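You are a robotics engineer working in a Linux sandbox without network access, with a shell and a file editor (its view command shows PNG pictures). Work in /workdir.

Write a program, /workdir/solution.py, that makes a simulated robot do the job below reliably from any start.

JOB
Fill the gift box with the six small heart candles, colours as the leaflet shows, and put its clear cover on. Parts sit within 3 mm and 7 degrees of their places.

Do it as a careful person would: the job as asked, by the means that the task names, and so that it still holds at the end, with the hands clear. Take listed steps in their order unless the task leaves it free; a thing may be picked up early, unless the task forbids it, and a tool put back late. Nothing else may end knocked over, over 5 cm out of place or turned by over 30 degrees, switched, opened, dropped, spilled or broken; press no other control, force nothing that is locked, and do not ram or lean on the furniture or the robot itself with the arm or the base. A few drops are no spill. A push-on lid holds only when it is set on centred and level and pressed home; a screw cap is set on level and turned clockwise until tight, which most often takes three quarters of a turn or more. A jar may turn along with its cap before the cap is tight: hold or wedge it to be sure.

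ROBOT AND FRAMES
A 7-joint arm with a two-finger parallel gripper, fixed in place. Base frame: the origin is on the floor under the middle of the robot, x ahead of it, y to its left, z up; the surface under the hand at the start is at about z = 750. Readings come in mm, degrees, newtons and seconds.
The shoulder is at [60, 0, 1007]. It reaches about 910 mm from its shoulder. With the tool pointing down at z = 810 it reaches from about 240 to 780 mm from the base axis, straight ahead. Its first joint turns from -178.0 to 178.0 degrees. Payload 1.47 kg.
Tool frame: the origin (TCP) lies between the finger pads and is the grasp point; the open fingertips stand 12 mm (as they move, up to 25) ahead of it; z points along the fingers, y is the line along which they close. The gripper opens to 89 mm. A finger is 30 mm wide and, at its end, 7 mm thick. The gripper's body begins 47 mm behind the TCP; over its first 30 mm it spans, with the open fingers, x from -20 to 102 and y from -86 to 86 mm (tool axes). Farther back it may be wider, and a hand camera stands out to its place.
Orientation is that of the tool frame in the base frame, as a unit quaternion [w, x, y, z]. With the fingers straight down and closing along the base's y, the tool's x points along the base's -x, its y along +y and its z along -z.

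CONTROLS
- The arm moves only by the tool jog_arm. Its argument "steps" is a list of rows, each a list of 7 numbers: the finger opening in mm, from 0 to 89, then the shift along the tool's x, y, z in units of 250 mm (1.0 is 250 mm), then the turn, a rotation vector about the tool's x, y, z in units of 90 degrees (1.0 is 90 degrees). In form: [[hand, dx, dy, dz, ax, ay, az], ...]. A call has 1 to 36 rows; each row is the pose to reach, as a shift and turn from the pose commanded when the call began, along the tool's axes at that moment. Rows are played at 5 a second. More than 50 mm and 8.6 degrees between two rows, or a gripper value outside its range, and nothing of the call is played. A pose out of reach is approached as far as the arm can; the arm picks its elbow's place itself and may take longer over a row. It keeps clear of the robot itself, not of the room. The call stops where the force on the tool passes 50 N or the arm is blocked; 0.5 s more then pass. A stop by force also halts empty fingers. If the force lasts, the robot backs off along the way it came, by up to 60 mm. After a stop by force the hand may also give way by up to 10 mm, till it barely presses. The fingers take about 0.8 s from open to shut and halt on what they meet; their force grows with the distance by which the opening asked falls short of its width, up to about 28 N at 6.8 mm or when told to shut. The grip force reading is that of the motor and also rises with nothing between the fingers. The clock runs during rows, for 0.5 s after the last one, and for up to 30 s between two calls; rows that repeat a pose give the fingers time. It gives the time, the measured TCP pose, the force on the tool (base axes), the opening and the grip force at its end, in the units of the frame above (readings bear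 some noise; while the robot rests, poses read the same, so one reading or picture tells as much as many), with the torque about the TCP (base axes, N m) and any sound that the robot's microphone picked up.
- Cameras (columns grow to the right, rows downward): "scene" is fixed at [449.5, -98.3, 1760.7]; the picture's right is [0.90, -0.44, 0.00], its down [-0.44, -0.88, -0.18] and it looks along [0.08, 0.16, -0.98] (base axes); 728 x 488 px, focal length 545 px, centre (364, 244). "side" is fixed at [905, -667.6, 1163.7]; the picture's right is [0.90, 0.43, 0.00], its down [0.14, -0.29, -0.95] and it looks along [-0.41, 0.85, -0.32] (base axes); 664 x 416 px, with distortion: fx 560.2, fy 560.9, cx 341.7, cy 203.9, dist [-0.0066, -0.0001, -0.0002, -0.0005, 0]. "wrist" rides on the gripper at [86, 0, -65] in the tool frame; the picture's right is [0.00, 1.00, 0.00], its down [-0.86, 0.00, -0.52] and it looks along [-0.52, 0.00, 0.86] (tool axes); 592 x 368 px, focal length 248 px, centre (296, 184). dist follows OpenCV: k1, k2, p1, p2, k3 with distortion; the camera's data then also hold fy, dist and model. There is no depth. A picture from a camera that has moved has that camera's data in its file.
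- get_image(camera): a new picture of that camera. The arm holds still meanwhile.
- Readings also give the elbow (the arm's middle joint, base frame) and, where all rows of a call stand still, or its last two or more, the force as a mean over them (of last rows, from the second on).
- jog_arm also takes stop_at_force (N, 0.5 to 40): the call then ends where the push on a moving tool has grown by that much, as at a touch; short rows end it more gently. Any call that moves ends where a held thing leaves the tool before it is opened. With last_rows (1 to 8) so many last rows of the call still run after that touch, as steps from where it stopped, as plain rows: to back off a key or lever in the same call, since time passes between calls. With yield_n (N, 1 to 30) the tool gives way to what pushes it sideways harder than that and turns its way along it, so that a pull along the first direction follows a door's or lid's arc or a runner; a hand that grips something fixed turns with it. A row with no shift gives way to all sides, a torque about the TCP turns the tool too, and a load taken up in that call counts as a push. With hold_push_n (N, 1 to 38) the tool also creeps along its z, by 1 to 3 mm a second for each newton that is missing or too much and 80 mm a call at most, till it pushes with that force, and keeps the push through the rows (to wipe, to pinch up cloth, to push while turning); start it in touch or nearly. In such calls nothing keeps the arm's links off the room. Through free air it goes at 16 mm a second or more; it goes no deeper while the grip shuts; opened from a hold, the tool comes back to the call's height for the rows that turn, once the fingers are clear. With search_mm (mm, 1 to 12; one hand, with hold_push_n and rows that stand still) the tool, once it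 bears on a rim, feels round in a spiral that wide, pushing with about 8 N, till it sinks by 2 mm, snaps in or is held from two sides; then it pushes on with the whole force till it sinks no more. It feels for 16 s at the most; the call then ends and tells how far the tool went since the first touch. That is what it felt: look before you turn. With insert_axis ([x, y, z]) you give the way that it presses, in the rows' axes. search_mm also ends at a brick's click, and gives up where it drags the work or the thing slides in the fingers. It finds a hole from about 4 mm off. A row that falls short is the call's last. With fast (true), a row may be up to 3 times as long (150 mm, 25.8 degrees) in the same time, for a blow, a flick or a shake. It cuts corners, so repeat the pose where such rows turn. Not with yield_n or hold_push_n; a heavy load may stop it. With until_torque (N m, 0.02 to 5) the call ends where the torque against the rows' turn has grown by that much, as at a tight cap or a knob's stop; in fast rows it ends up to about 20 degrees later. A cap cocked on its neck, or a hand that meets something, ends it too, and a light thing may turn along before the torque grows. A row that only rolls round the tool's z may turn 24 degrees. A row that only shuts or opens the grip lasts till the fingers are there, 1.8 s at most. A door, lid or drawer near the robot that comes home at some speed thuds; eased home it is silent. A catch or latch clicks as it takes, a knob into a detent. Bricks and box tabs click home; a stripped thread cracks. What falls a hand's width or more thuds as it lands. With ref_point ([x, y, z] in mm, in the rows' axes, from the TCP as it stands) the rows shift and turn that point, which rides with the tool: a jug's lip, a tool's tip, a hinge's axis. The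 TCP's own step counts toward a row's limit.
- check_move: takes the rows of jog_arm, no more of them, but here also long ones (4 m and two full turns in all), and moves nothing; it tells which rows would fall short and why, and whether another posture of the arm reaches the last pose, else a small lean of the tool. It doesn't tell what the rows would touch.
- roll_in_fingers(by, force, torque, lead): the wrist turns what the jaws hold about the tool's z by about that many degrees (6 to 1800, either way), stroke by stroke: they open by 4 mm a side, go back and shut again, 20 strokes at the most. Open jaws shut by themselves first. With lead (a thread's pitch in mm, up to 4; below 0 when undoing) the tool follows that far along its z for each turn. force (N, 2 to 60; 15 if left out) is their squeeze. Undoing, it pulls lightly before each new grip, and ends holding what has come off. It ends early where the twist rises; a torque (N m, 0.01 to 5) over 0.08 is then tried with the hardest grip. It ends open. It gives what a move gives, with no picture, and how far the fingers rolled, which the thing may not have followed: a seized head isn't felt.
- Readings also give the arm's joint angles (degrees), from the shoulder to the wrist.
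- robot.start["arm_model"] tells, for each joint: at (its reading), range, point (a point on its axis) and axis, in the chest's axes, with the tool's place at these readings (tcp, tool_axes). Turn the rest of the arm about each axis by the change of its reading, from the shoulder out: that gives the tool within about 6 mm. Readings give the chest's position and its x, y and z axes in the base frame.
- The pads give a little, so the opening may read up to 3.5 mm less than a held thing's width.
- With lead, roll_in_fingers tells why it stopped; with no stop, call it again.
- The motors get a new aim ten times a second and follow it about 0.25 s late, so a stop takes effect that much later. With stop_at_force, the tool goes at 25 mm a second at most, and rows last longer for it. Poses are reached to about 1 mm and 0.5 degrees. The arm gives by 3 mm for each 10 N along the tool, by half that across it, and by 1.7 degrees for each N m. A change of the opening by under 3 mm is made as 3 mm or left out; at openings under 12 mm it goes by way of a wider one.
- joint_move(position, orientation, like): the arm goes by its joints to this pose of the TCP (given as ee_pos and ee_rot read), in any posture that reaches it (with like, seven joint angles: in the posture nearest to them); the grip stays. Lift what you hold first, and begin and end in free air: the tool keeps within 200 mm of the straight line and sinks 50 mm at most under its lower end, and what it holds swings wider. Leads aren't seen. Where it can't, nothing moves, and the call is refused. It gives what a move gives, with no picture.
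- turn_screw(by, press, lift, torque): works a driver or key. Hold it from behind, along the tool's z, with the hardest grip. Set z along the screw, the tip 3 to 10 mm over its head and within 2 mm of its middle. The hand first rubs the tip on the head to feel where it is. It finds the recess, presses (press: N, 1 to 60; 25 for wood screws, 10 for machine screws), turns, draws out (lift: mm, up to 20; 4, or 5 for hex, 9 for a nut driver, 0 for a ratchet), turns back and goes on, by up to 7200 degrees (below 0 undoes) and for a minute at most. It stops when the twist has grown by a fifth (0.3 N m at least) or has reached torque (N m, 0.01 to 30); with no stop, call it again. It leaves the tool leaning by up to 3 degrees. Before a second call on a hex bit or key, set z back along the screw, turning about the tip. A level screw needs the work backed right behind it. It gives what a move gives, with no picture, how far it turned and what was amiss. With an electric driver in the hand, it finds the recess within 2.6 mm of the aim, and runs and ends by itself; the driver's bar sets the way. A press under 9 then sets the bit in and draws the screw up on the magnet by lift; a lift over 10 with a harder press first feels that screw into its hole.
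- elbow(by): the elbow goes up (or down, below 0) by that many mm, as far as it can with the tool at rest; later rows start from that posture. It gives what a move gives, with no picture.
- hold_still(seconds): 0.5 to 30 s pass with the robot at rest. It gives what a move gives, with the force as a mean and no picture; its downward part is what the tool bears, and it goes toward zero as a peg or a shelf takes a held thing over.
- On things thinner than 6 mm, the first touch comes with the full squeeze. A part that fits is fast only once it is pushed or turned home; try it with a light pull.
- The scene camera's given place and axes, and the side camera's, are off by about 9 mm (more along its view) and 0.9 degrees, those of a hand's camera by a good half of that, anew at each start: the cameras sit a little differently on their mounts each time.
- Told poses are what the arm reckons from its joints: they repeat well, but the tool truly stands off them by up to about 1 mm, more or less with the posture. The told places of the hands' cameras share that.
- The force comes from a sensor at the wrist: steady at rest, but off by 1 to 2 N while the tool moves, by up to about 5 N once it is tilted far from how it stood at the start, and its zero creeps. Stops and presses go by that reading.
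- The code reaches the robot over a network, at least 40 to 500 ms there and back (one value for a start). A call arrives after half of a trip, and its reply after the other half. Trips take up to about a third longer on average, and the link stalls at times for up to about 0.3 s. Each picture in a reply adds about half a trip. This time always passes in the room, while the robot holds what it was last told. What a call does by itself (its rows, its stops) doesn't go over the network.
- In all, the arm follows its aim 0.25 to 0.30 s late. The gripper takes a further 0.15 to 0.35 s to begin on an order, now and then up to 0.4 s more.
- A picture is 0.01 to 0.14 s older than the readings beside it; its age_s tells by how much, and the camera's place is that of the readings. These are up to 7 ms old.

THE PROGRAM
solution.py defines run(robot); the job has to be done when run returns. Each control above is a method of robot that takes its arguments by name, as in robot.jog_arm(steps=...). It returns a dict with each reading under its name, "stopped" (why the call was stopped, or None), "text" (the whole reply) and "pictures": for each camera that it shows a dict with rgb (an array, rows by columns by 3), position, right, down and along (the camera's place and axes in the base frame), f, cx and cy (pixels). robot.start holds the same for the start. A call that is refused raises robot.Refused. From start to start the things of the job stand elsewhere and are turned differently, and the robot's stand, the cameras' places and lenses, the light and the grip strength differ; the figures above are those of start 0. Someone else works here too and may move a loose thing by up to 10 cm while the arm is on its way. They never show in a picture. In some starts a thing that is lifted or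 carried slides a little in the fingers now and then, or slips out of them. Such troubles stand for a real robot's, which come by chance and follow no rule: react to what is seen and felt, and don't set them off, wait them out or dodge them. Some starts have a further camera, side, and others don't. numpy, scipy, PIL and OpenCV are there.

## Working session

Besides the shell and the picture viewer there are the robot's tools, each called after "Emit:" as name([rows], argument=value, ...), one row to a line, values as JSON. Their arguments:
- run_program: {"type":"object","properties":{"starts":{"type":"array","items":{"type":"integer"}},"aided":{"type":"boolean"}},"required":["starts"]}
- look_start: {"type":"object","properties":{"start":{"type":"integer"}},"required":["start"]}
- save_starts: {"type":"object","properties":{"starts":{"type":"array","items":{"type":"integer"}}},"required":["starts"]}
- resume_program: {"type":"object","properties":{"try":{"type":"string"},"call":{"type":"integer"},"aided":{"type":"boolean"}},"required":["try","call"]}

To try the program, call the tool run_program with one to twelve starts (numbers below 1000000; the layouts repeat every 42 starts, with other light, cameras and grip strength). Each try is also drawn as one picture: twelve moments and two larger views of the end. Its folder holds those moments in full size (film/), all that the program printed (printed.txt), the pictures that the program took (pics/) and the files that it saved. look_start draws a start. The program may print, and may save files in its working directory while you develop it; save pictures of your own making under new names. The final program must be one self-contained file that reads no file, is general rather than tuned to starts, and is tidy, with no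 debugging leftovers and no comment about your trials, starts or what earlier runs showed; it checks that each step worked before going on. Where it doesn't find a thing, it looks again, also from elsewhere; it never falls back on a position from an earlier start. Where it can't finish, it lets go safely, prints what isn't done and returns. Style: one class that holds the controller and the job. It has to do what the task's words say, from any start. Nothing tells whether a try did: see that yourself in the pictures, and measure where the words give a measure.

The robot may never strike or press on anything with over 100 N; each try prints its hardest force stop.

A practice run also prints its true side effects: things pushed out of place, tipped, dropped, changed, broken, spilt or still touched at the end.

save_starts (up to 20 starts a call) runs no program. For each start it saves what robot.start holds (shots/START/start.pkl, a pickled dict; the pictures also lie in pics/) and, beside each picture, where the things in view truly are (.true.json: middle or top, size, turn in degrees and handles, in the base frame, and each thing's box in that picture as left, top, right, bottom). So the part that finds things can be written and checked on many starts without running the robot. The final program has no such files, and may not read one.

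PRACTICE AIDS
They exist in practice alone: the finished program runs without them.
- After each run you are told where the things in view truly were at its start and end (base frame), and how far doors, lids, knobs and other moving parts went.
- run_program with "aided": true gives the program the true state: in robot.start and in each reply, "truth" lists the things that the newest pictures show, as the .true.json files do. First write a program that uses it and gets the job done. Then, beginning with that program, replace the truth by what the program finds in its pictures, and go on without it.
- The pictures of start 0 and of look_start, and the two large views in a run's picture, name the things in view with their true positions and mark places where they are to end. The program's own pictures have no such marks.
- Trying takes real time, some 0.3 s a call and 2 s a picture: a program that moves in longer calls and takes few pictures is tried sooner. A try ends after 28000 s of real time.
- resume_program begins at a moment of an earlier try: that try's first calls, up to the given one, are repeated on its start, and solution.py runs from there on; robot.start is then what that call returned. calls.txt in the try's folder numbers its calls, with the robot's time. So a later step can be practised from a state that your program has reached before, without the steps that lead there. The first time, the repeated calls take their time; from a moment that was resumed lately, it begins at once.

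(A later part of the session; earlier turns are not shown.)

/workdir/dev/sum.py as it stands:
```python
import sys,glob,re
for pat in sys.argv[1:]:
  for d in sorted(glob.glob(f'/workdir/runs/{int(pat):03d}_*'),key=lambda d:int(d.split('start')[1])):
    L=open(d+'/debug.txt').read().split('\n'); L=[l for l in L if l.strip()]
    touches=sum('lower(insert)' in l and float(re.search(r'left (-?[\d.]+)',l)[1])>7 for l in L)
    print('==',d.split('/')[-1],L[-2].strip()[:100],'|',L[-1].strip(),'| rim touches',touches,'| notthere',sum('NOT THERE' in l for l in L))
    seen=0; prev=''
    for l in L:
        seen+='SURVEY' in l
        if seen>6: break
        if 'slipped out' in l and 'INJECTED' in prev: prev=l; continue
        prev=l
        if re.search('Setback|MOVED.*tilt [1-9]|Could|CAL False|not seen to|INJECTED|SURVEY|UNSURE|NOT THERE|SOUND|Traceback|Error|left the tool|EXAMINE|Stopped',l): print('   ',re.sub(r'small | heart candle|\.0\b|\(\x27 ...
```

Emit:
run_program(starts=[13,18,19,23,24,25], aided=true)

```text
start 13: the program ran to its end; ended at 222 s after 142 calls; force stops 0; side effects: none; picture: runs/022_start13/film.png
truly, at the start (base frame, mm): heart gift box middle [630.0, 132.0, 759.0], turned -132.0 degrees; small red heart candle middle [459.0, 240.0, 762.0], turned 62.0 degrees; small purple heart candle middle [643.0, 424.0, 762.0], turned 12.0 degrees; small teal heart candle middle [414.0, 323.0, 762.0], turned 57.0 degrees; small teal heart candle middle [479.0, 387.0, 762.0], turned -112.0 degrees; small red heart candle middle [544.0, 475.0, 762.0], turned 167.0 degrees; small purple heart candle middle [558.0, 320.0, 762.0], turned -38.0 degrees; clear gift box cover middle [777.0, -20.0, 780.0], turned 39.0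 degrees; toy frog middle [529.0, 605.0, 814.0], turned -59.0 degrees; toy mouse middle [498.0, 645.0, 803.0], turned -59.0 degrees; toy crab middle [440.0, 689.0, 797.0], turned -53.0 degrees; toy duck middle [475.0, 671.0, 792.0], turned -53.0 degrees; toy lamb middle [414.0, 714.0, 796.0], turned -53.0 degrees; pink bauble middle [336.0, 732.0, 785.0], turned -45.0 degrees; toy pig middle [539.0, 679.0, 847.0], turned -59.0 degrees; toy owl middle [573.0, 646.0, 846.0], turned -59.0 degrees
truly, at the end (base frame, mm): heart gift box middle [629.0, 132.0, 759.0], turned -131.0 degrees; small red heart candle middle [700.0, 163.0, 771.0], turned -132.0 degrees; small purple heart candle middle [556.0, 103.0, 771.0], turned -132.0 degrees; small teal heart candle middle [608.0, 58.0, 771.0], turned -131.0 degrees; small teal heart candle middle [649.0, 208.0, 771.0], turned -131.0 degrees; small red heart candle middle [604.0, 156.0, 771.0], turned -131.0 degrees; small purple heart candle middle [654.0, 111.0, 771.0], turned -131.0 degrees; clear gift box cover middle [630.0, 132.0, 785.0], turned -131.0 degrees
The box is filled and its cover is on. calls 142 clock 222.0 cpu 16

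start 18: the program ran to its end; ended at 257 s after 157 calls; force stops 0; side effects: none; picture: runs/022_start18/film.png
truly, at the start (base frame, mm): heart gift box middle [641.0, 104.0, 759.0], turned -45.0 degrees; small red heart candle middle [431.0, 105.0, 762.0], turned 22.0 degrees; small purple heart candle middle [530.0, 378.0, 762.0], turned 98.0 degrees; small teal heart candle middle [537.0, 3.0, 762.0], turned -27.0 degrees; small teal heart candle middle [497.0, 226.0, 762.0], turned 45.0 degrees; small red heart candle middle [568.0, 298.0, 762.0], turned -141.0 degrees; small purple heart candle middle [630.0, 340.0, 762.0], turned 143.0 degrees; clear gift box cover middle [773.0, -59.0, 780.0], turned 44.0 degrees
truly, at the end (base frame, mm): heart gift box middle [641.0, 105.0, 759.0], turned -45.0 degrees; small red heart candle middle [614.0, 178.0, 771.0], turned -44.0 degrees; small purple heart candle middle [665.0, 129.0, 771.0], turned -45.0 degrees; small teal heart candle middle [715.0, 79.0, 771.0], turned -45.0 degrees; small teal heart candle middle [566.0, 129.0, 771.0], turned -44.0 degrees; small red heart candle middle [616.0, 79.0, 771.0], turned -44.0 degrees; small purple heart candle middle [666.0, 31.0, 771.0], turned -45.0 degrees; clear gift box cover middle [641.0, 105.0, 785.0], turned -44.0 degrees; gift box leaflet middle [850.0, 181.0, 883.0], turned -44.0 degrees
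The box is filled and its cover is on. calls 157 clock 257.4 cpu 20

start 19: the program ran to its end; ended at 269 s after 170 calls; force stops 0; side effects: none; picture: runs/022_start19/film.png
truly, at the start (base frame, mm): heart gift box middle [687.0, 140.0, 759.0], turned -48.0 degrees; small red heart candle middle [594.0, 33.0, 762.0], turned 160.0 degrees; small purple heart candle middle [685.0, 368.0, 762.0], turned 20.0 degrees; small teal heart candle middle [541.0, 107.0, 762.0], turned -42.0 degrees; small teal heart candle middle [571.0, 443.0, 762.0], turned 121.0 degrees; small red heart candle middle [611.0, 299.0, 762.0], turned 91.0 degrees; small purple heart candle middle [524.0, 235.0, 762.0], turned 137.0 degrees; clear gift box cover middle [811.0, -54.0, 780.0], turned 52.0 degrees
truly, at the end (base frame, mm): heart gift box middle [687.0, 140.0, 759.0], turned -48.0 degrees; small red heart candle middle [665.0, 215.0, 771.0], turned -50.0 degrees; small purple heart candle middle [708.0, 63.0, 771.0], turned -49.0 degrees; small teal heart candle middle [759.0, 109.0, 771.0], turned -48.0 degrees; small teal heart candle middle [614.0, 168.0, 771.0], turned -48.0 degrees; small red heart candle middle [661.0, 116.0, 771.0], turned -48.0 degrees; small purple heart candle middle [711.0, 162.0, 771.0], turned -50.0 degrees; clear gift box cover middle [687.0, 141.0, 785.0], turned -48.0 degrees
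The box is filled and its cover is on. calls 170 clock 269.4 cpu 20

start 23: the program ran to its end; ended at 269 s after 168 calls; force stops 0; side effects: none; picture: runs/022_start23/film.png
truly, at the start (base frame, mm): heart gift box middle [729.0, 28.0, 759.0], turned -46.0 degrees; small red heart candle middle [564.0, 144.0, 762.0], turned 69.0 degrees; small purple heart candle middle [624.0, 313.0, 762.0], turned -28.0 degrees; small teal heart candle middle [502.0, 55.0, 762.0], turned -132.0 degrees; small teal heart candle middle [493.0, 214.0, 762.0], turned 117.0 degrees; small red heart candle middle [602.0, -46.0, 762.0], turned -137.0 degrees; small purple heart candle middle [648.0, 229.0, 762.0], turned -167.0 degrees; clear gift box cover middle [843.0, -158.0, 780.0], turned 43.0 degrees
truly, at the end (base frame, mm): heart gift box middle [728.0, 28.0, 759.0], turned -46.0 degrees; small red heart candle middle [703.0, 102.0, 771.0], turned -48.0 degrees; small purple heart candle middle [752.0, 50.0, 771.0], turned -47.0 degrees; small teal heart candle middle [654.0, 55.0, 771.0], turned -46.0 degrees; small teal heart candle middle [801.0, 0.0, 771.0], turned -47.0 degrees; small red heart candle middle [703.0, 3.0, 771.0], turned -46.0 degrees; small purple heart candle middle [751.0, -47.0, 771.0], turned -47.0 degrees; clear gift box cover middle [728.0, 28.0, 785.0], turned -46.0 degrees
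The box is filled and its cover is on. calls 168 clock 269.2 cpu 19

start 24: the program ran to its end; ended at 360 s after 198 calls; force stops 0; side effects: none; picture: runs/022_start24/film.png
truly, at the start (base frame, mm): heart gift box middle [545.0, 134.0, 759.0], turned -41.0 degrees; small red heart candle middle [495.0, -34.0, 762.0], turned -1.0 degrees; small purple heart candle middle [497.0, 415.0, 762.0], turned 94.0 degrees; small teal heart candle middle [425.0, 42.0, 762.0], turned -172.0 degrees; small teal heart candle middle [341.0, 225.0, 762.0], turned -111.0 degrees; small red heart candle middle [416.0, 267.0, 762.0], turned -111.0 degrees; small purple heart candle middle [315.0, 114.0, 762.0], turned 39.0 degrees; clear gift box cover middle [693.0, -92.0, 780.0], turned 47.0 degrees; gift box leaflet middle [790.0, 183.0, 883.0], turned -43.0 degrees
truly, at the end (base frame, mm): heart gift box middle [546.0, 134.0, 759.0], turned -41.0 degrees; small red heart candle middle [522.0, 107.0, 771.0], turned -40.0 degrees; small purple heart candle middle [568.0, 157.0, 771.0], turned -41.0 degrees; small teal heart candle middle [620.0, 112.0, 771.0], turned -41.0 degrees; small teal heart candle middle [470.0, 153.0, 771.0], turned -41.0 degrees; small red heart candle middle [515.0, 205.0, 771.0], turned -42.0 degrees; small purple heart candle middle [574.0, 61.0, 771.0], turned -43.0 degrees; clear gift box cover middle [546.0, 134.0, 785.0], turned -41.0 degrees; gift box leaflet middle [790.0, 183.0, 883.0], turned -43.0 degrees
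The box is filled and its cover is on. calls 198 clock 359.8 cpu 24

start 25: the program ran to its end; ended at 273 s after 158 calls; force stops 0; side effects: none; picture: runs/022_start25/film.png
truly, at the start (base frame, mm): heart gift box middle [632.0, 135.0, 759.0], turned -45.0 degrees; small red heart candle middle [556.0, 305.0, 762.0], turned -15.0 degrees; small purple heart candle middle [504.0, 18.0, 762.0], turned 107.0 degrees; small teal heart candle middle [589.0, -37.0, 762.0], turned -162.0 degrees; small teal heart candle middle [382.0, 188.0, 762.0], turned 50.0 degrees; small red heart candle middle [638.0, 357.0, 762.0], turned -122.0 degrees; small purple heart candle middle [489.0, 240.0, 762.0], turned -83.0 degrees; clear gift box cover middle [784.0, -83.0, 780.0], turned 41.0 degrees
truly, at the end (base frame, mm): heart gift box middle [633.0, 136.0, 759.0], turned -45.0 degrees; small red heart candle middle [607.0, 208.0, 771.0], turned -46.0 degrees; small purple heart candle middle [656.0, 159.0, 771.0], turned -46.0 degrees; small teal heart candle middle [705.0, 108.0, 771.0], turned -45.0 degrees; small teal heart candle middle [558.0, 160.0, 771.0], turned -45.0 degrees; small red heart candle middle [608.0, 111.0, 771.0], turned -44.0 degrees; small purple heart candle middle [657.0, 60.0, 771.0], turned -46.0 degrees; clear gift box cover middle [633.0, 135.0, 785.0], turned -46.0 degrees; gift box leaflet middle [870.0, 175.0, 883.0], turned -45.0 degrees
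The box is filled and its cover is on. calls 158 clock 272.9 cpu 18
```

```bash
cd /workdir/dev && python sum.py 22
```

```text
== 022_start13 The box is filled and its cover is on. | calls 142 clock 222.0 cpu 16 | rim touches 0 | notthere 0
== 022_start18 The box is filled and its cover is on. | calls 157 clock 257.4 cpu 20 | rim touches 0 | notthere 0
== 022_start19 The box is filled and its cover is on. | calls 170 clock 269.4 cpu 20 | rim touches 0 | notthere 0
== 022_start23 The box is filled and its cover is on. | calls 168 clock 269.2 cpu 19 | rim touches 1 | notthere 0
== 022_start24 The box is filled and its cover is on. | calls 198 clock 359.8 cpu 24 | rim touches 0 | notthere 0
    [103] jog_arm n=8 t=189.1 pos=[526.9, 99.4, 823.5] w=31.2 F=[0.2, 0.2, 0.3] q=[33, 15, -22, 126, 9, 41, -47] stopped in row 7: the held thing left the
    Setback with the red candle: it slipped out of the fingers
    [156] jog_arm n=15 t=274.5 pos=[620.1, 18.6, 873.8] w=34.4 F=[0.2, 0, 0.2] q=[8, 23, -7, 103, 3, 54, -93] stopped in row 7: the held thing left the to
    Setback with the cover: it slipped out of the fingers
    [161] MOVED clear gift box cover [633, -28, 790] 16 tilt 7
    EXAMINE [161, 163, 165]   err[ 0.6 -0.3 -0.8] yaw0.2 tilt7', 'lean 8', [0.94, 0.79, 0.79]) 1.5s
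== 022_start25 The box is filled and its cover is on. | calls 158 clock 272.9 cpu 18 | rim touches 2 | notthere 0
```

View /workdir/runs/022_start13/film.png

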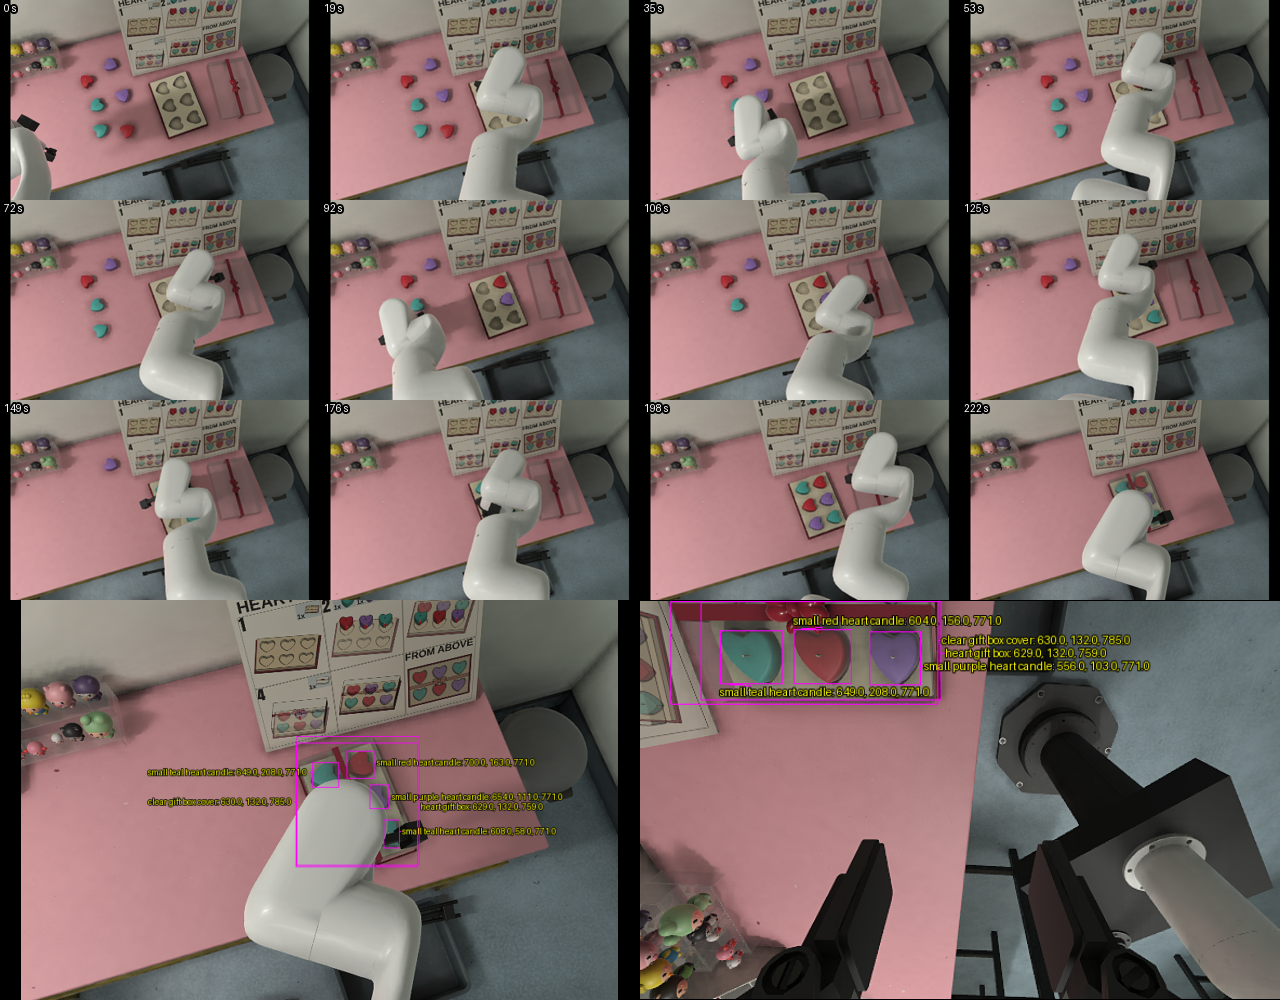

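Emit:
run_program(starts=[26,27,28,29,9,1,8,12,14,55,58,63], aided=true)

```text
start 26: the program ran to its end; ended at 1761 s after 862 calls; force stops 0; side effects: none; picture: runs/023_start26/film.png
truly, at the start (base frame, mm): heart gift box middle [692.0, 61.0, 759.0], turned -47.0 degrees; small red heart candle middle [660.0, -103.0, 762.0], turned -55.0 degrees; small purple heart candle middle [564.0, 282.0, 762.0], turned 133.0 degrees; small teal heart candle middle [538.0, 12.0, 762.0], turned 40.0 degrees; small teal heart candle middle [514.0, 160.0, 762.0], turned -119.0 degrees; small red heart candle middle [643.0, 245.0, 762.0], turned -64.0 degrees; small purple heart candle middle [442.0, 202.0, 762.0], turned -178.0 degrees; clear gift box cover middle [832.0, -100.0, 780.0], turned 45.0 degrees
truly, at the end (base frame, mm): heart gift box middle [689.0, 61.0, 759.0], turned -47.0 degrees; small red heart candle middle [665.0, 134.0, 771.0], turned -46.0 degrees; small purple heart candle middle [712.0, 84.0, 771.0], turned -47.0 degrees; small teal heart candle middle [760.0, 33.0, 771.0], turned -46.0 degrees; small teal heart candle middle [614.0, 89.0, 771.0], turned -47.0 degrees; small red heart candle middle [663.0, 37.0, 771.0], turned -48.0 degrees; small purple heart candle middle [710.0, -14.0, 771.0], turned -46.0 degrees; clear gift box cover middle [706.0, -2.0, 797.0], turned -110.0 degrees
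Not done: 0 of the candles, and the cover. calls 862 clock 1761.0 cpu 260

start 27: the program ran to its end; ended at 924 s after 552 calls; force stops 0; side effects: none; picture: runs/023_start27/film.png
truly, at the start (base frame, mm): heart gift box middle [635.0, 43.0, 759.0], turned -151.0 degrees; small red heart candle middle [455.0, 110.0, 762.0], turned -179.0 degrees; small purple heart candle middle [521.0, 194.0, 762.0], turned 175.0 degrees; small teal heart candle middle [333.0, 147.0, 762.0], turned -10.0 degrees; small teal heart candle middle [537.0, 307.0, 762.0], turned -53.0 degrees; small red heart candle middle [645.0, 359.0, 762.0], turned 92.0 degrees; small purple heart candle middle [582.0, 414.0, 762.0], turned 134.0 degrees; clear gift box cover middle [803.0, -85.0, 780.0], turned -134.0 degrees; toy frog middle [529.0, 534.0, 814.0], turned -59.0 degrees; toy owl middle [573.0, 575.0, 846.0], turned -59.0 degrees; toy mouse middle [498.0, 574.0, 803.0], turned -59.0 degrees; toy pig middle [539.0, 608.0, 847.0], turned -59.0 degrees; toy duck middle [475.0, 600.0, 792.0], turned -53.0 degrees; clear display stand middle [500.0, 608.0, 783.0], turned -45.0 degrees; toy crab middle [440.0, 618.0, 797.0], turned -53.0 degrees; toy chick middle [505.0, 644.0, 847.0], turned -59.0 degrees
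truly, at the end (base frame, mm): heart gift box middle [635.0, 42.0, 759.0], turned -150.0 degrees; small red heart candle middle [712.0, 49.0, 771.0], turned -148.0 degrees; small purple heart candle middle [651.0, 15.0, 771.0], turned -151.0 degrees; small teal heart candle middle [678.0, 108.0, 771.0], turned -150.0 degrees; small teal heart candle middle [590.0, -20.0, 771.0], turned -150.0 degrees; small red heart candle middle [705.0, 400.0, 762.0], turned 93.0 degrees; small purple heart candle middle [557.0, 38.0, 771.0], turned -150.0 degrees; clear gift box cover middle [803.0, -85.0, 780.0], turned -134.0 degrees; gift box leaflet middle [870.0, 175.0, 883.0], turned -45.0 degrees
truly, parts that move: pink table drawer slides from 0 (shut) to 210 (open) mm: 0 at the start, 0 to 0 on the way, 0 at the end
Not done: 1 of the candles, and the cover. calls 552 clock 923.5 cpu 39

start 28: the program ran to its end; ended at 262 s after 156 calls; force stops 0; side effects: none; picture: runs/023_start28/film.png
truly, at the start (base frame, mm): heart gift box middle [677.0, 139.0, 759.0], turned -45.0 degrees; small red heart candle middle [539.0, 75.0, 762.0], turned -98.0 degrees; small purple heart candle middle [609.0, 435.0, 762.0], turned -17.0 degrees; small teal heart candle middle [494.0, 198.0, 762.0], turned 2.0 degrees; small teal heart candle middle [455.0, 116.0, 762.0], turned 27.0 degrees; small red heart candle middle [421.0, 248.0, 762.0], turned 175.0 degrees; small purple heart candle middle [539.0, 288.0, 762.0], turned 92.0 degrees; clear gift box cover middle [796.0, -61.0, 780.0], turned 38.0 degrees
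truly, at the end (base frame, mm): heart gift box middle [678.0, 140.0, 759.0], turned -45.0 degrees; small red heart candle middle [653.0, 114.0, 771.0], turned -45.0 degrees; small purple heart candle middle [703.0, 65.0, 771.0], turned -46.0 degrees; small teal heart candle middle [603.0, 164.0, 771.0], turned -44.0 degrees; small teal heart candle middle [751.0, 113.0, 771.0], turned -44.0 degrees; small red heart candle middle [653.0, 212.0, 771.0], turned -45.0 degrees; small purple heart candle middle [701.0, 164.0, 771.0], turned -45.0 degrees; clear gift box cover middle [679.0, 139.0, 785.0], turned -45.0 degrees
The box is filled and its cover is on. calls 156 clock 261.8 cpu 18

start 29: the program ran to its end; ended at 209 s after 147 calls; force stops 0; side effects: none; picture: runs/023_start29/film.png
truly, at the start (base frame, mm): heart gift box middle [606.0, 140.0, 759.0], turned -45.0 degrees; small red heart candle middle [525.0, 341.0, 762.0], turned -117.0 degrees; small purple heart candle middle [302.0, 203.0, 762.0], turned -29.0 degrees; small teal heart candle middle [467.0, 82.0, 762.0], turned 1.0 degrees; small teal heart candle middle [555.0, 417.0, 762.0], turned -50.0 degrees; small red heart candle middle [454.0, 274.0, 762.0], turned -2.0 degrees; small purple heart candle middle [374.0, 173.0, 762.0], turned -55.0 degrees; clear gift box cover middle [730.0, -64.0, 780.0], turned 44.0 degrees
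truly, at the end (base frame, mm): heart gift box middle [608.0, 141.0, 759.0], turned -45.0 degrees; small red heart candle middle [582.0, 116.0, 771.0], turned -44.0 degrees; small purple heart candle middle [631.0, 165.0, 771.0], turned -44.0 degrees; small teal heart candle middle [680.0, 116.0, 771.0], turned -45.0 degrees; small teal heart candle middle [533.0, 165.0, 771.0], turned -45.0 degrees; small red heart candle middle [581.0, 215.0, 771.0], turned -46.0 degrees; small purple heart candle middle [632.0, 67.0, 771.0], turned -46.0 degrees; clear gift box cover middle [608.0, 142.0, 785.0], turned -45.0 degrees; gift box leaflet middle [822.0, 212.0, 883.0], turned -43.0 degrees
The box is filled and its cover is on. calls 147 clock 209.3 cpu 16

start 9: the program ran to its end; ended at 300 s after 151 calls; force stops 0; side effects: none; picture: runs/023_start9/film.png
truly, at the start (base frame, mm): heart gift box middle [641.0, 33.0, 759.0], turned -45.0 degrees; small red heart candle middle [519.0, -9.0, 762.0], turned -135.0 degrees; small purple heart candle middle [599.0, 309.0, 762.0], turned 142.0 degrees; small teal heart candle middle [461.0, 226.0, 762.0], turned -41.0 degrees; small teal heart candle middle [417.0, 96.0, 762.0], turned -134.0 degrees; small red heart candle middle [508.0, 170.0, 762.0], turned -111.0 degrees; small purple heart candle middle [575.0, -89.0, 762.0], turned 157.0 degrees; clear gift box cover middle [768.0, -182.0, 780.0], turned 48.0 degrees; gift box leaflet middle [860.0, 106.0, 883.0], turned -47.0 degrees
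truly, at the end (base frame, mm): heart gift box middle [643.0, 35.0, 759.0], turned -45.0 degrees; small red heart candle middle [618.0, 10.0, 771.0], turned -45.0 degrees; small purple heart candle middle [666.0, 59.0, 771.0], turned -45.0 degrees; small teal heart candle middle [569.0, 60.0, 771.0], turned -45.0 degrees; small teal heart candle middle [716.0, 9.0, 771.0], turned -45.0 degrees; small red heart candle middle [616.0, 108.0, 771.0], turned -44.0 degrees; small purple heart candle middle [668.0, -40.0, 771.0], turned -45.0 degrees; clear gift box cover middle [643.0, 35.0, 785.0], turned -45.0 degrees; gift box leaflet middle [860.0, 106.0, 883.0], turned -47.0 degrees
The box is filled and its cover is on. calls 151 clock 299.3 cpu 17

start 1: the program ran to its end; ended at 266 s after 163 calls; force stops 0; side effects: none; picture: runs/023_start1/film.png
truly, at the start (base frame, mm): heart gift box middle [698.0, 209.0, 759.0], turned -45.0 degrees; small red heart candle middle [458.0, 361.0, 762.0], turned 87.0 degrees; small purple heart candle middle [532.0, 432.0, 762.0], turned -127.0 degrees; small teal heart candle middle [507.0, 292.0, 762.0], turned -125.0 degrees; small teal heart candle middle [537.0, 144.0, 762.0], turned -89.0 degrees; small red heart candle middle [593.0, 497.0, 762.0], turned 3.0 degrees; small purple heart candle middle [603.0, 356.0, 762.0], turned -103.0 degrees; clear gift box cover middle [808.0, 8.0, 780.0], turned 46.0 degrees
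truly, at the end (base frame, mm): heart gift box middle [698.0, 209.0, 759.0], turned -45.0 degrees; small red heart candle middle [671.0, 281.0, 771.0], turned -46.0 degrees; small purple heart candle middle [723.0, 134.0, 771.0], turned -44.0 degrees; small teal heart candle middle [772.0, 182.0, 771.0], turned -44.0 degrees; small teal heart candle middle [623.0, 233.0, 771.0], turned -44.0 degrees; small red heart candle middle [674.0, 183.0, 771.0], turned -45.0 degrees; small purple heart candle middle [720.0, 231.0, 771.0], turned -45.0 degrees; clear gift box cover middle [697.0, 209.0, 785.0], turned -45.0 degrees
The box is filled and its cover is on. calls 163 clock 265.9 cpu 21

start 8: the program ran to its end; ended at 248 s after 164 calls; force stops 0; side effects: none; picture: runs/023_start8/film.png
truly, at the start (base frame, mm): heart gift box middle [626.0, 21.0, 759.0], turned -51.0 degrees; small red heart candle middle [410.0, 34.0, 762.0], turned -110.0 degrees; small purple heart candle middle [485.0, 277.0, 762.0], turned -111.0 degrees; small teal heart candle middle [374.0, 146.0, 762.0], turned 23.0 degrees; small teal heart candle middle [597.0, 289.0, 762.0], turned 63.0 degrees; small red heart candle middle [542.0, 213.0, 762.0], turned 109.0 degrees; small purple heart candle middle [470.0, 171.0, 762.0], turned 1.0 degrees; clear gift box cover middle [782.0, -178.0, 780.0], turned -141.0 degrees; toy frog middle [529.0, 463.0, 814.0], turned -59.0 degrees
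truly, at the end (base frame, mm): heart gift box middle [626.0, 21.0, 759.0], turned -51.0 degrees; small red heart candle middle [600.0, -1.0, 771.0], turned -51.0 degrees; small purple heart candle middle [652.0, 41.0, 771.0], turned -51.0 degrees; small teal heart candle middle [555.0, 54.0, 771.0], turned -51.0 degrees; small teal heart candle middle [696.0, -13.0, 771.0], turned -51.0 degrees; small red heart candle middle [608.0, 97.0, 771.0], turned -53.0 degrees; small purple heart candle middle [643.0, -55.0, 771.0], turned -51.0 degrees; clear gift box cover middle [628.0, 21.0, 785.0], turned -51.0 degrees; gift box leaflet middle [860.0, 101.0, 883.0], turned -48.0 degrees
The box is filled and its cover is on. calls 164 clock 247.5 cpu 20

start 12: the program ran to its end; ended at 284 s after 159 calls; force stops 0; side effects: none; picture: runs/023_start12/film.png
truly, at the start (base frame, mm): heart gift box middle [675.0, 212.0, 759.0], turned -44.0 degrees; small red heart candle middle [511.0, 283.0, 762.0], turned 16.0 degrees; small purple heart candle middle [501.0, 416.0, 762.0], turned -27.0 degrees; small teal heart candle middle [628.0, 417.0, 762.0], turned 105.0 degrees; small teal heart candle middle [559.0, 138.0, 762.0], turned 164.0 degrees; small red heart candle middle [386.0, 321.0, 762.0], turned -126.0 degrees; small purple heart candle middle [556.0, 482.0, 762.0], turned 58.0 degrees; clear gift box cover middle [826.0, 35.0, 780.0], turned 48.0 degrees
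truly, at the end (base frame, mm): heart gift box middle [674.0, 212.0, 759.0], turned -44.0 degrees; small red heart candle middle [647.0, 284.0, 771.0], turned -44.0 degrees; small purple heart candle middle [697.0, 236.0, 771.0], turned -46.0 degrees; small teal heart candle middle [600.0, 235.0, 771.0], turned -43.0 degrees; small teal heart candle middle [747.0, 187.0, 771.0], turned -44.0 degrees; small red heart candle middle [650.0, 186.0, 771.0], turned -44.0 degrees; small purple heart candle middle [700.0, 137.0, 771.0], turned -44.0 degrees; clear gift box cover middle [675.0, 212.0, 785.0], turned -44.0 degrees
The box is filled and its cover is on. calls 159 clock 283.6 cpu 18

start 14: the program ran to its end; ended at 268 s after 162 calls; force stops 0; side effects: none; picture: runs/023_start14/film.png
truly, at the start (base frame, mm): heart gift box middle [657.0, 158.0, 759.0], turned -44.0 degrees; small red heart candle middle [436.0, 142.0, 762.0], turned 56.0 degrees; small purple heart candle middle [558.0, 425.0, 762.0], turned -72.0 degrees; small teal heart candle middle [413.0, 256.0, 762.0], turned -74.0 degrees; small teal heart candle middle [527.0, 99.0, 762.0], turned 27.0 degrees; small red heart candle middle [579.0, 20.0, 762.0], turned 82.0 degrees; small purple heart candle middle [545.0, 309.0, 762.0], turned -73.0 degrees; clear gift box cover middle [814.0, -58.0, 780.0], turned 45.0 degrees
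truly, at the end (base frame, mm): heart gift box middle [657.0, 159.0, 759.0], turned -44.0 degrees; small red heart candle middle [629.0, 232.0, 771.0], turned -44.0 degrees; small purple heart candle middle [679.0, 182.0, 771.0], turned -44.0 degrees; small teal heart candle middle [582.0, 182.0, 771.0], turned -43.0 degrees; small teal heart candle middle [729.0, 133.0, 771.0], turned -44.0 degrees; small red heart candle middle [633.0, 133.0, 771.0], turned -44.0 degrees; small purple heart candle middle [682.0, 85.0, 771.0], turned -45.0 degrees; clear gift box cover middle [658.0, 159.0, 785.0], turned -44.0 degrees
The box is filled and its cover is on. calls 162 clock 267.8 cpu 19

start 55: the program ran to its end; ended at 227 s after 149 calls; force stops 0; side effects: none; picture: runs/023_start55/film.png
truly, at the start (base frame, mm): heart gift box middle [630.0, 132.0, 759.0], turned -132.0 degrees; small red heart candle middle [459.0, 240.0, 762.0], turned 62.0 degrees; small purple heart candle middle [644.0, 424.0, 762.0], turned 12.0 degrees; small teal heart candle middle [414.0, 323.0, 762.0], turned 57.0 degrees; small teal heart candle middle [479.0, 387.0, 762.0], turned -112.0 degrees; small red heart candle middle [544.0, 475.0, 762.0], turned 167.0 degrees; small purple heart candle middle [558.0, 320.0, 762.0], turned -38.0 degrees; clear gift box cover middle [777.0, -21.0, 780.0], turned 39.0 degrees
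truly, at the end (base frame, mm): heart gift box middle [631.0, 132.0, 759.0], turned -132.0 degrees; small red heart candle middle [702.0, 163.0, 771.0], turned -131.0 degrees; small purple heart candle middle [558.0, 103.0, 771.0], turned -133.0 degrees; small teal heart candle middle [610.0, 58.0, 771.0], turned -132.0 degrees; small teal heart candle middle [651.0, 208.0, 771.0], turned -131.0 degrees; small red heart candle middle [605.0, 155.0, 771.0], turned -132.0 degrees; small purple heart candle middle [655.0, 110.0, 771.0], turned -131.0 degrees; clear gift box cover middle [631.0, 132.0, 785.0], turned -132.0 degrees
The box is filled and its cover is on. calls 149 clock 227.0 cpu 17

start 58: the program ran to its end; ended at 432 s after 239 calls; force stops 0; side effects: none; picture: runs/023_start58/film.png
truly, at the start (base frame, mm): heart gift box middle [743.0, 185.0, 759.0], turned -46.0 degrees; small red heart candle middle [735.0, 488.0, 762.0], turned -48.0 degrees; small purple heart candle middle [631.0, 347.0, 762.0], turned 71.0 degrees; small teal heart candle middle [575.0, 172.0, 762.0], turned -120.0 degrees; small teal heart candle middle [586.0, 448.0, 762.0], turned 107.0 degrees; small red heart candle middle [628.0, 106.0, 762.0], turned 158.0 degrees; small purple heart candle middle [511.0, 255.0, 762.0], turned 16.0 degrees; clear gift box cover middle [889.0, 6.0, 780.0], turned 45.0 degrees
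truly, at the end (base frame, mm): heart gift box middle [742.0, 184.0, 759.0], turned -45.0 degrees; small red heart candle middle [717.0, 160.0, 771.0], turned -44.0 degrees; small purple heart candle middle [766.0, 109.0, 771.0], turned -45.0 degrees; small teal heart candle middle [814.0, 159.0, 771.0], turned -43.0 degrees; small teal heart candle middle [668.0, 208.0, 771.0], turned -43.0 degrees; small red heart candle middle [715.0, 257.0, 771.0], turned -44.0 degrees; small purple heart candle middle [764.0, 208.0, 771.0], turned -46.0 degrees; clear gift box cover middle [741.0, 185.0, 785.0], turned -45.0 degrees
The box is filled and its cover is on. calls 239 clock 432.4 cpu 35

start 63: the program ran to its end; ended at 365 s after 227 calls; force stops 0; side effects: none; picture: runs/023_start63/film.png
truly, at the start (base frame, mm): heart gift box middle [719.0, 105.0, 759.0], turned -43.0 degrees; small red heart candle middle [609.0, 6.0, 762.0], turned -69.0 degrees; small purple heart candle middle [623.0, 231.0, 762.0], turned 127.0 degrees; small teal heart candle middle [462.0, 150.0, 762.0], turned -37.0 degrees; small teal heart candle middle [534.0, 320.0, 762.0], turned -48.0 degrees; small red heart candle middle [645.0, 335.0, 762.0], turned 82.0 degrees; small purple heart candle middle [533.0, 106.0, 762.0], turned 40.0 degrees; clear gift box cover middle [855.0, -99.0, 780.0], turned 43.0 degrees; toy frog middle [600.0, 534.0, 814.0], turned -59.0 degrees
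truly, at the end (base frame, mm): heart gift box middle [719.0, 105.0, 759.0], turned -43.0 degrees; small red heart candle middle [695.0, 79.0, 771.0], turned -46.0 degrees; small purple heart candle middle [746.0, 31.0, 771.0], turned -42.0 degrees; small teal heart candle middle [643.0, 126.0, 771.0], turned -42.0 degrees; small teal heart candle middle [793.0, 81.0, 771.0], turned -43.0 degrees; small red heart candle middle [690.0, 177.0, 771.0], turned -43.0 degrees; small purple heart candle middle [740.0, 129.0, 771.0], turned -42.0 degrees; clear gift box cover middle [719.0, 106.0, 785.0], turned -43.0 degrees
The box is filled and its cover is on. calls 227 clock 365.2 cpu 26
```

```bash
cd /workdir/dev && python sum.py 23 | cut -c1-170 | awk '{c[$0]++; if (c[$0]<4) print}' | head -150
```

```text
== 023_start1 The box is filled and its cover is on. | calls 163 clock 265.9 cpu 21 | rim touches 0 | notthere 0
== 023_start8 The box is filled and its cover is on. | calls 164 clock 247.5 cpu 20 | rim touches 0 | notthere 0
    [107] jog_arm n=13 t=162.8 pos=[526.8, 106.7, 842.5] w=31.1 F=[0.1, 0.1, -0.1] q=[-21, 14, 35, 125, -11, 44, -55] stopped in row 5: the held thing lef
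    Setback with the purple candle: it slipped out of the fingers
    Setback with the cover: it is out of reach
== 023_start9 The box is filled and its cover is on. | calls 151 clock 299.3 cpu 17 | rim touches 2 | notthere 0
== 023_start12 The box is filled and its cover is on. | calls 159 clock 283.6 cpu 18 | rim touches 0 | notthere 0
== 023_start14 The box is filled and its cover is on. | calls 162 clock 267.8 cpu 19 | rim touches 0 | notthere 0
    [23] jog_arm n=3 t=49.8 pos=[428.6, 148.1, 811.8] w=30.7 F=[0.3, 0, -0.2] q=[-6, 4, 26, 141, 4, 38, -129] stopped in row 3: the held thing left the to
    Setback with the red candle: it slipped out of the fingers
== 023_start26 Not done: 0 of the candles, and the cover. | calls 862 clock 1761.0 cpu 260 | rim touches 8 | notthere 0
    EXAMINE [175, 177, 179]   err[ 0.3  0.  -0.3] yaw0.7 tilt0', 'lean 0', [0.84, 0.84, 0.82]) 1.9s
    [243] jog_arm n=18 t=379.7 pos=[693.2, 63.8, 916.3] w=33.7 F=[0.2, -0.2, -0.6] q=[35, 44, -46, 74, 31, 75, 2] stopped in row 9: the held thing left th
    Setback with the cover: it slipped out of the fingers
    [248] MOVED clear gift box cover [706, -2, 797] -110 tilt 8
    [271] SURVEY
    [300] SURVEY
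    Setback with the cover: no box could be found
    [359] SURVEY
    [388] SURVEY
    Setback with the cover: no box could be found
    [446] SURVEY
    [475] SURVEY
    Setback with the cover: no box could be found
== 023_start27 Not done: 1 of the candles, and the cover. | calls 552 clock 923.5 cpu 39 | rim touches 1 | notthere 1
    [44] jog_arm n=10 t=74.8 pos=[520.3, 183.2, 810.6] w=31.3 F=[0.3, 0.3, -0.1] q=[24, 18, -2, 122, 1, 40, 116] stopped in row 1: the held thing left the
    Setback with the purple candle: it slipped out of the fingers
    EXAMINE [69, 71, 73]   err[-0.4 -0.9  0.5] yaw-0.6 tilt0', 'lean 2', [0.86, 0.88, 0.95]) 2.7s
    [126] NOT THERE
    [126] SURVEY
    [138] SURVEY
    Setback with the red candle: no red candle could be found
    [152] SURVEY
    [163] SURVEY
    Setback with the red candle: no red candle could be found
    [177] SURVEY
    [188] SURVEY
    Setback with the red candle: no red candle could be found
== 023_start28 The box is filled and its cover is on. | calls 156 clock 261.8 cpu 18 | rim touches 1 | notthere 0
== 023_start29 The box is filled and its cover is on. | calls 147 clock 209.3 cpu 16 | rim touches 2 | notthere 0
== 023_start55 The box is filled and its cover is on. | calls 149 clock 227.0 cpu 17 | rim touches 0 | notthere 0
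== 023_start58 The box is filled and its cover is on. | calls 239 clock 432.4 cpu 35 | rim touches 2 | notthere 3
    [19] NOT THERE
    [71] jog_arm n=13 t=126.7 pos=[795.3, 167.6, 844.7] w=31.2 F=[-0.6, 0.1, 0] q=[14, 52, -4, 66, 12, 44, -22] stopped in row 11: the held thing left the
    Setback with the teal candle: it slipped out of the fingers
    [76] MOVED teal [755, 167, 786] -49 tilt 21
    EXAMINE [76, 79, 82]   err[-0.6  1.1 -0.3] yaw2.3 tilt21', 'lean 24', [0.82, 0.73, 0.87]) 2.6s
    [140] NOT THERE
    EXAMINE [142, 144, 146]   err[-1.   0.5  1. ] yaw0.5 tilt0', 'lean 3', [0.95, 0.88, 0.93]) 3.1s
    [199] NOT THERE
    EXAMINE [201, 203, 205]   err[-1.1  0.4 -1.3] yaw0.5 tilt0', 'lean 1', [0.79, 0.73, 0.7]) 1.4s
== 023_start63 The box is filled and its cover is on. | calls 227 clock 365.2 cpu 26 | rim touches 8 | notthere 0
    [105] jog_arm n=6 t=174.7 pos=[700.9, 84.6, 824.7] w=31.1 F=[-0.1, 0.2, 0.2] q=[10, 43, -4, 78, 3, 59, -41] stopped in row 6: the held thing left the 
    Setback with the red candle: it slipped out of the fingers
    EXAMINE [109, 111, 114]   err[-0.2  1.2  0.4] yaw-0 tilt0', 'lean 1', [0.87, 0.94, 0.77]) 2.7s
    Setback with the purple candle: it did not go into its place
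```

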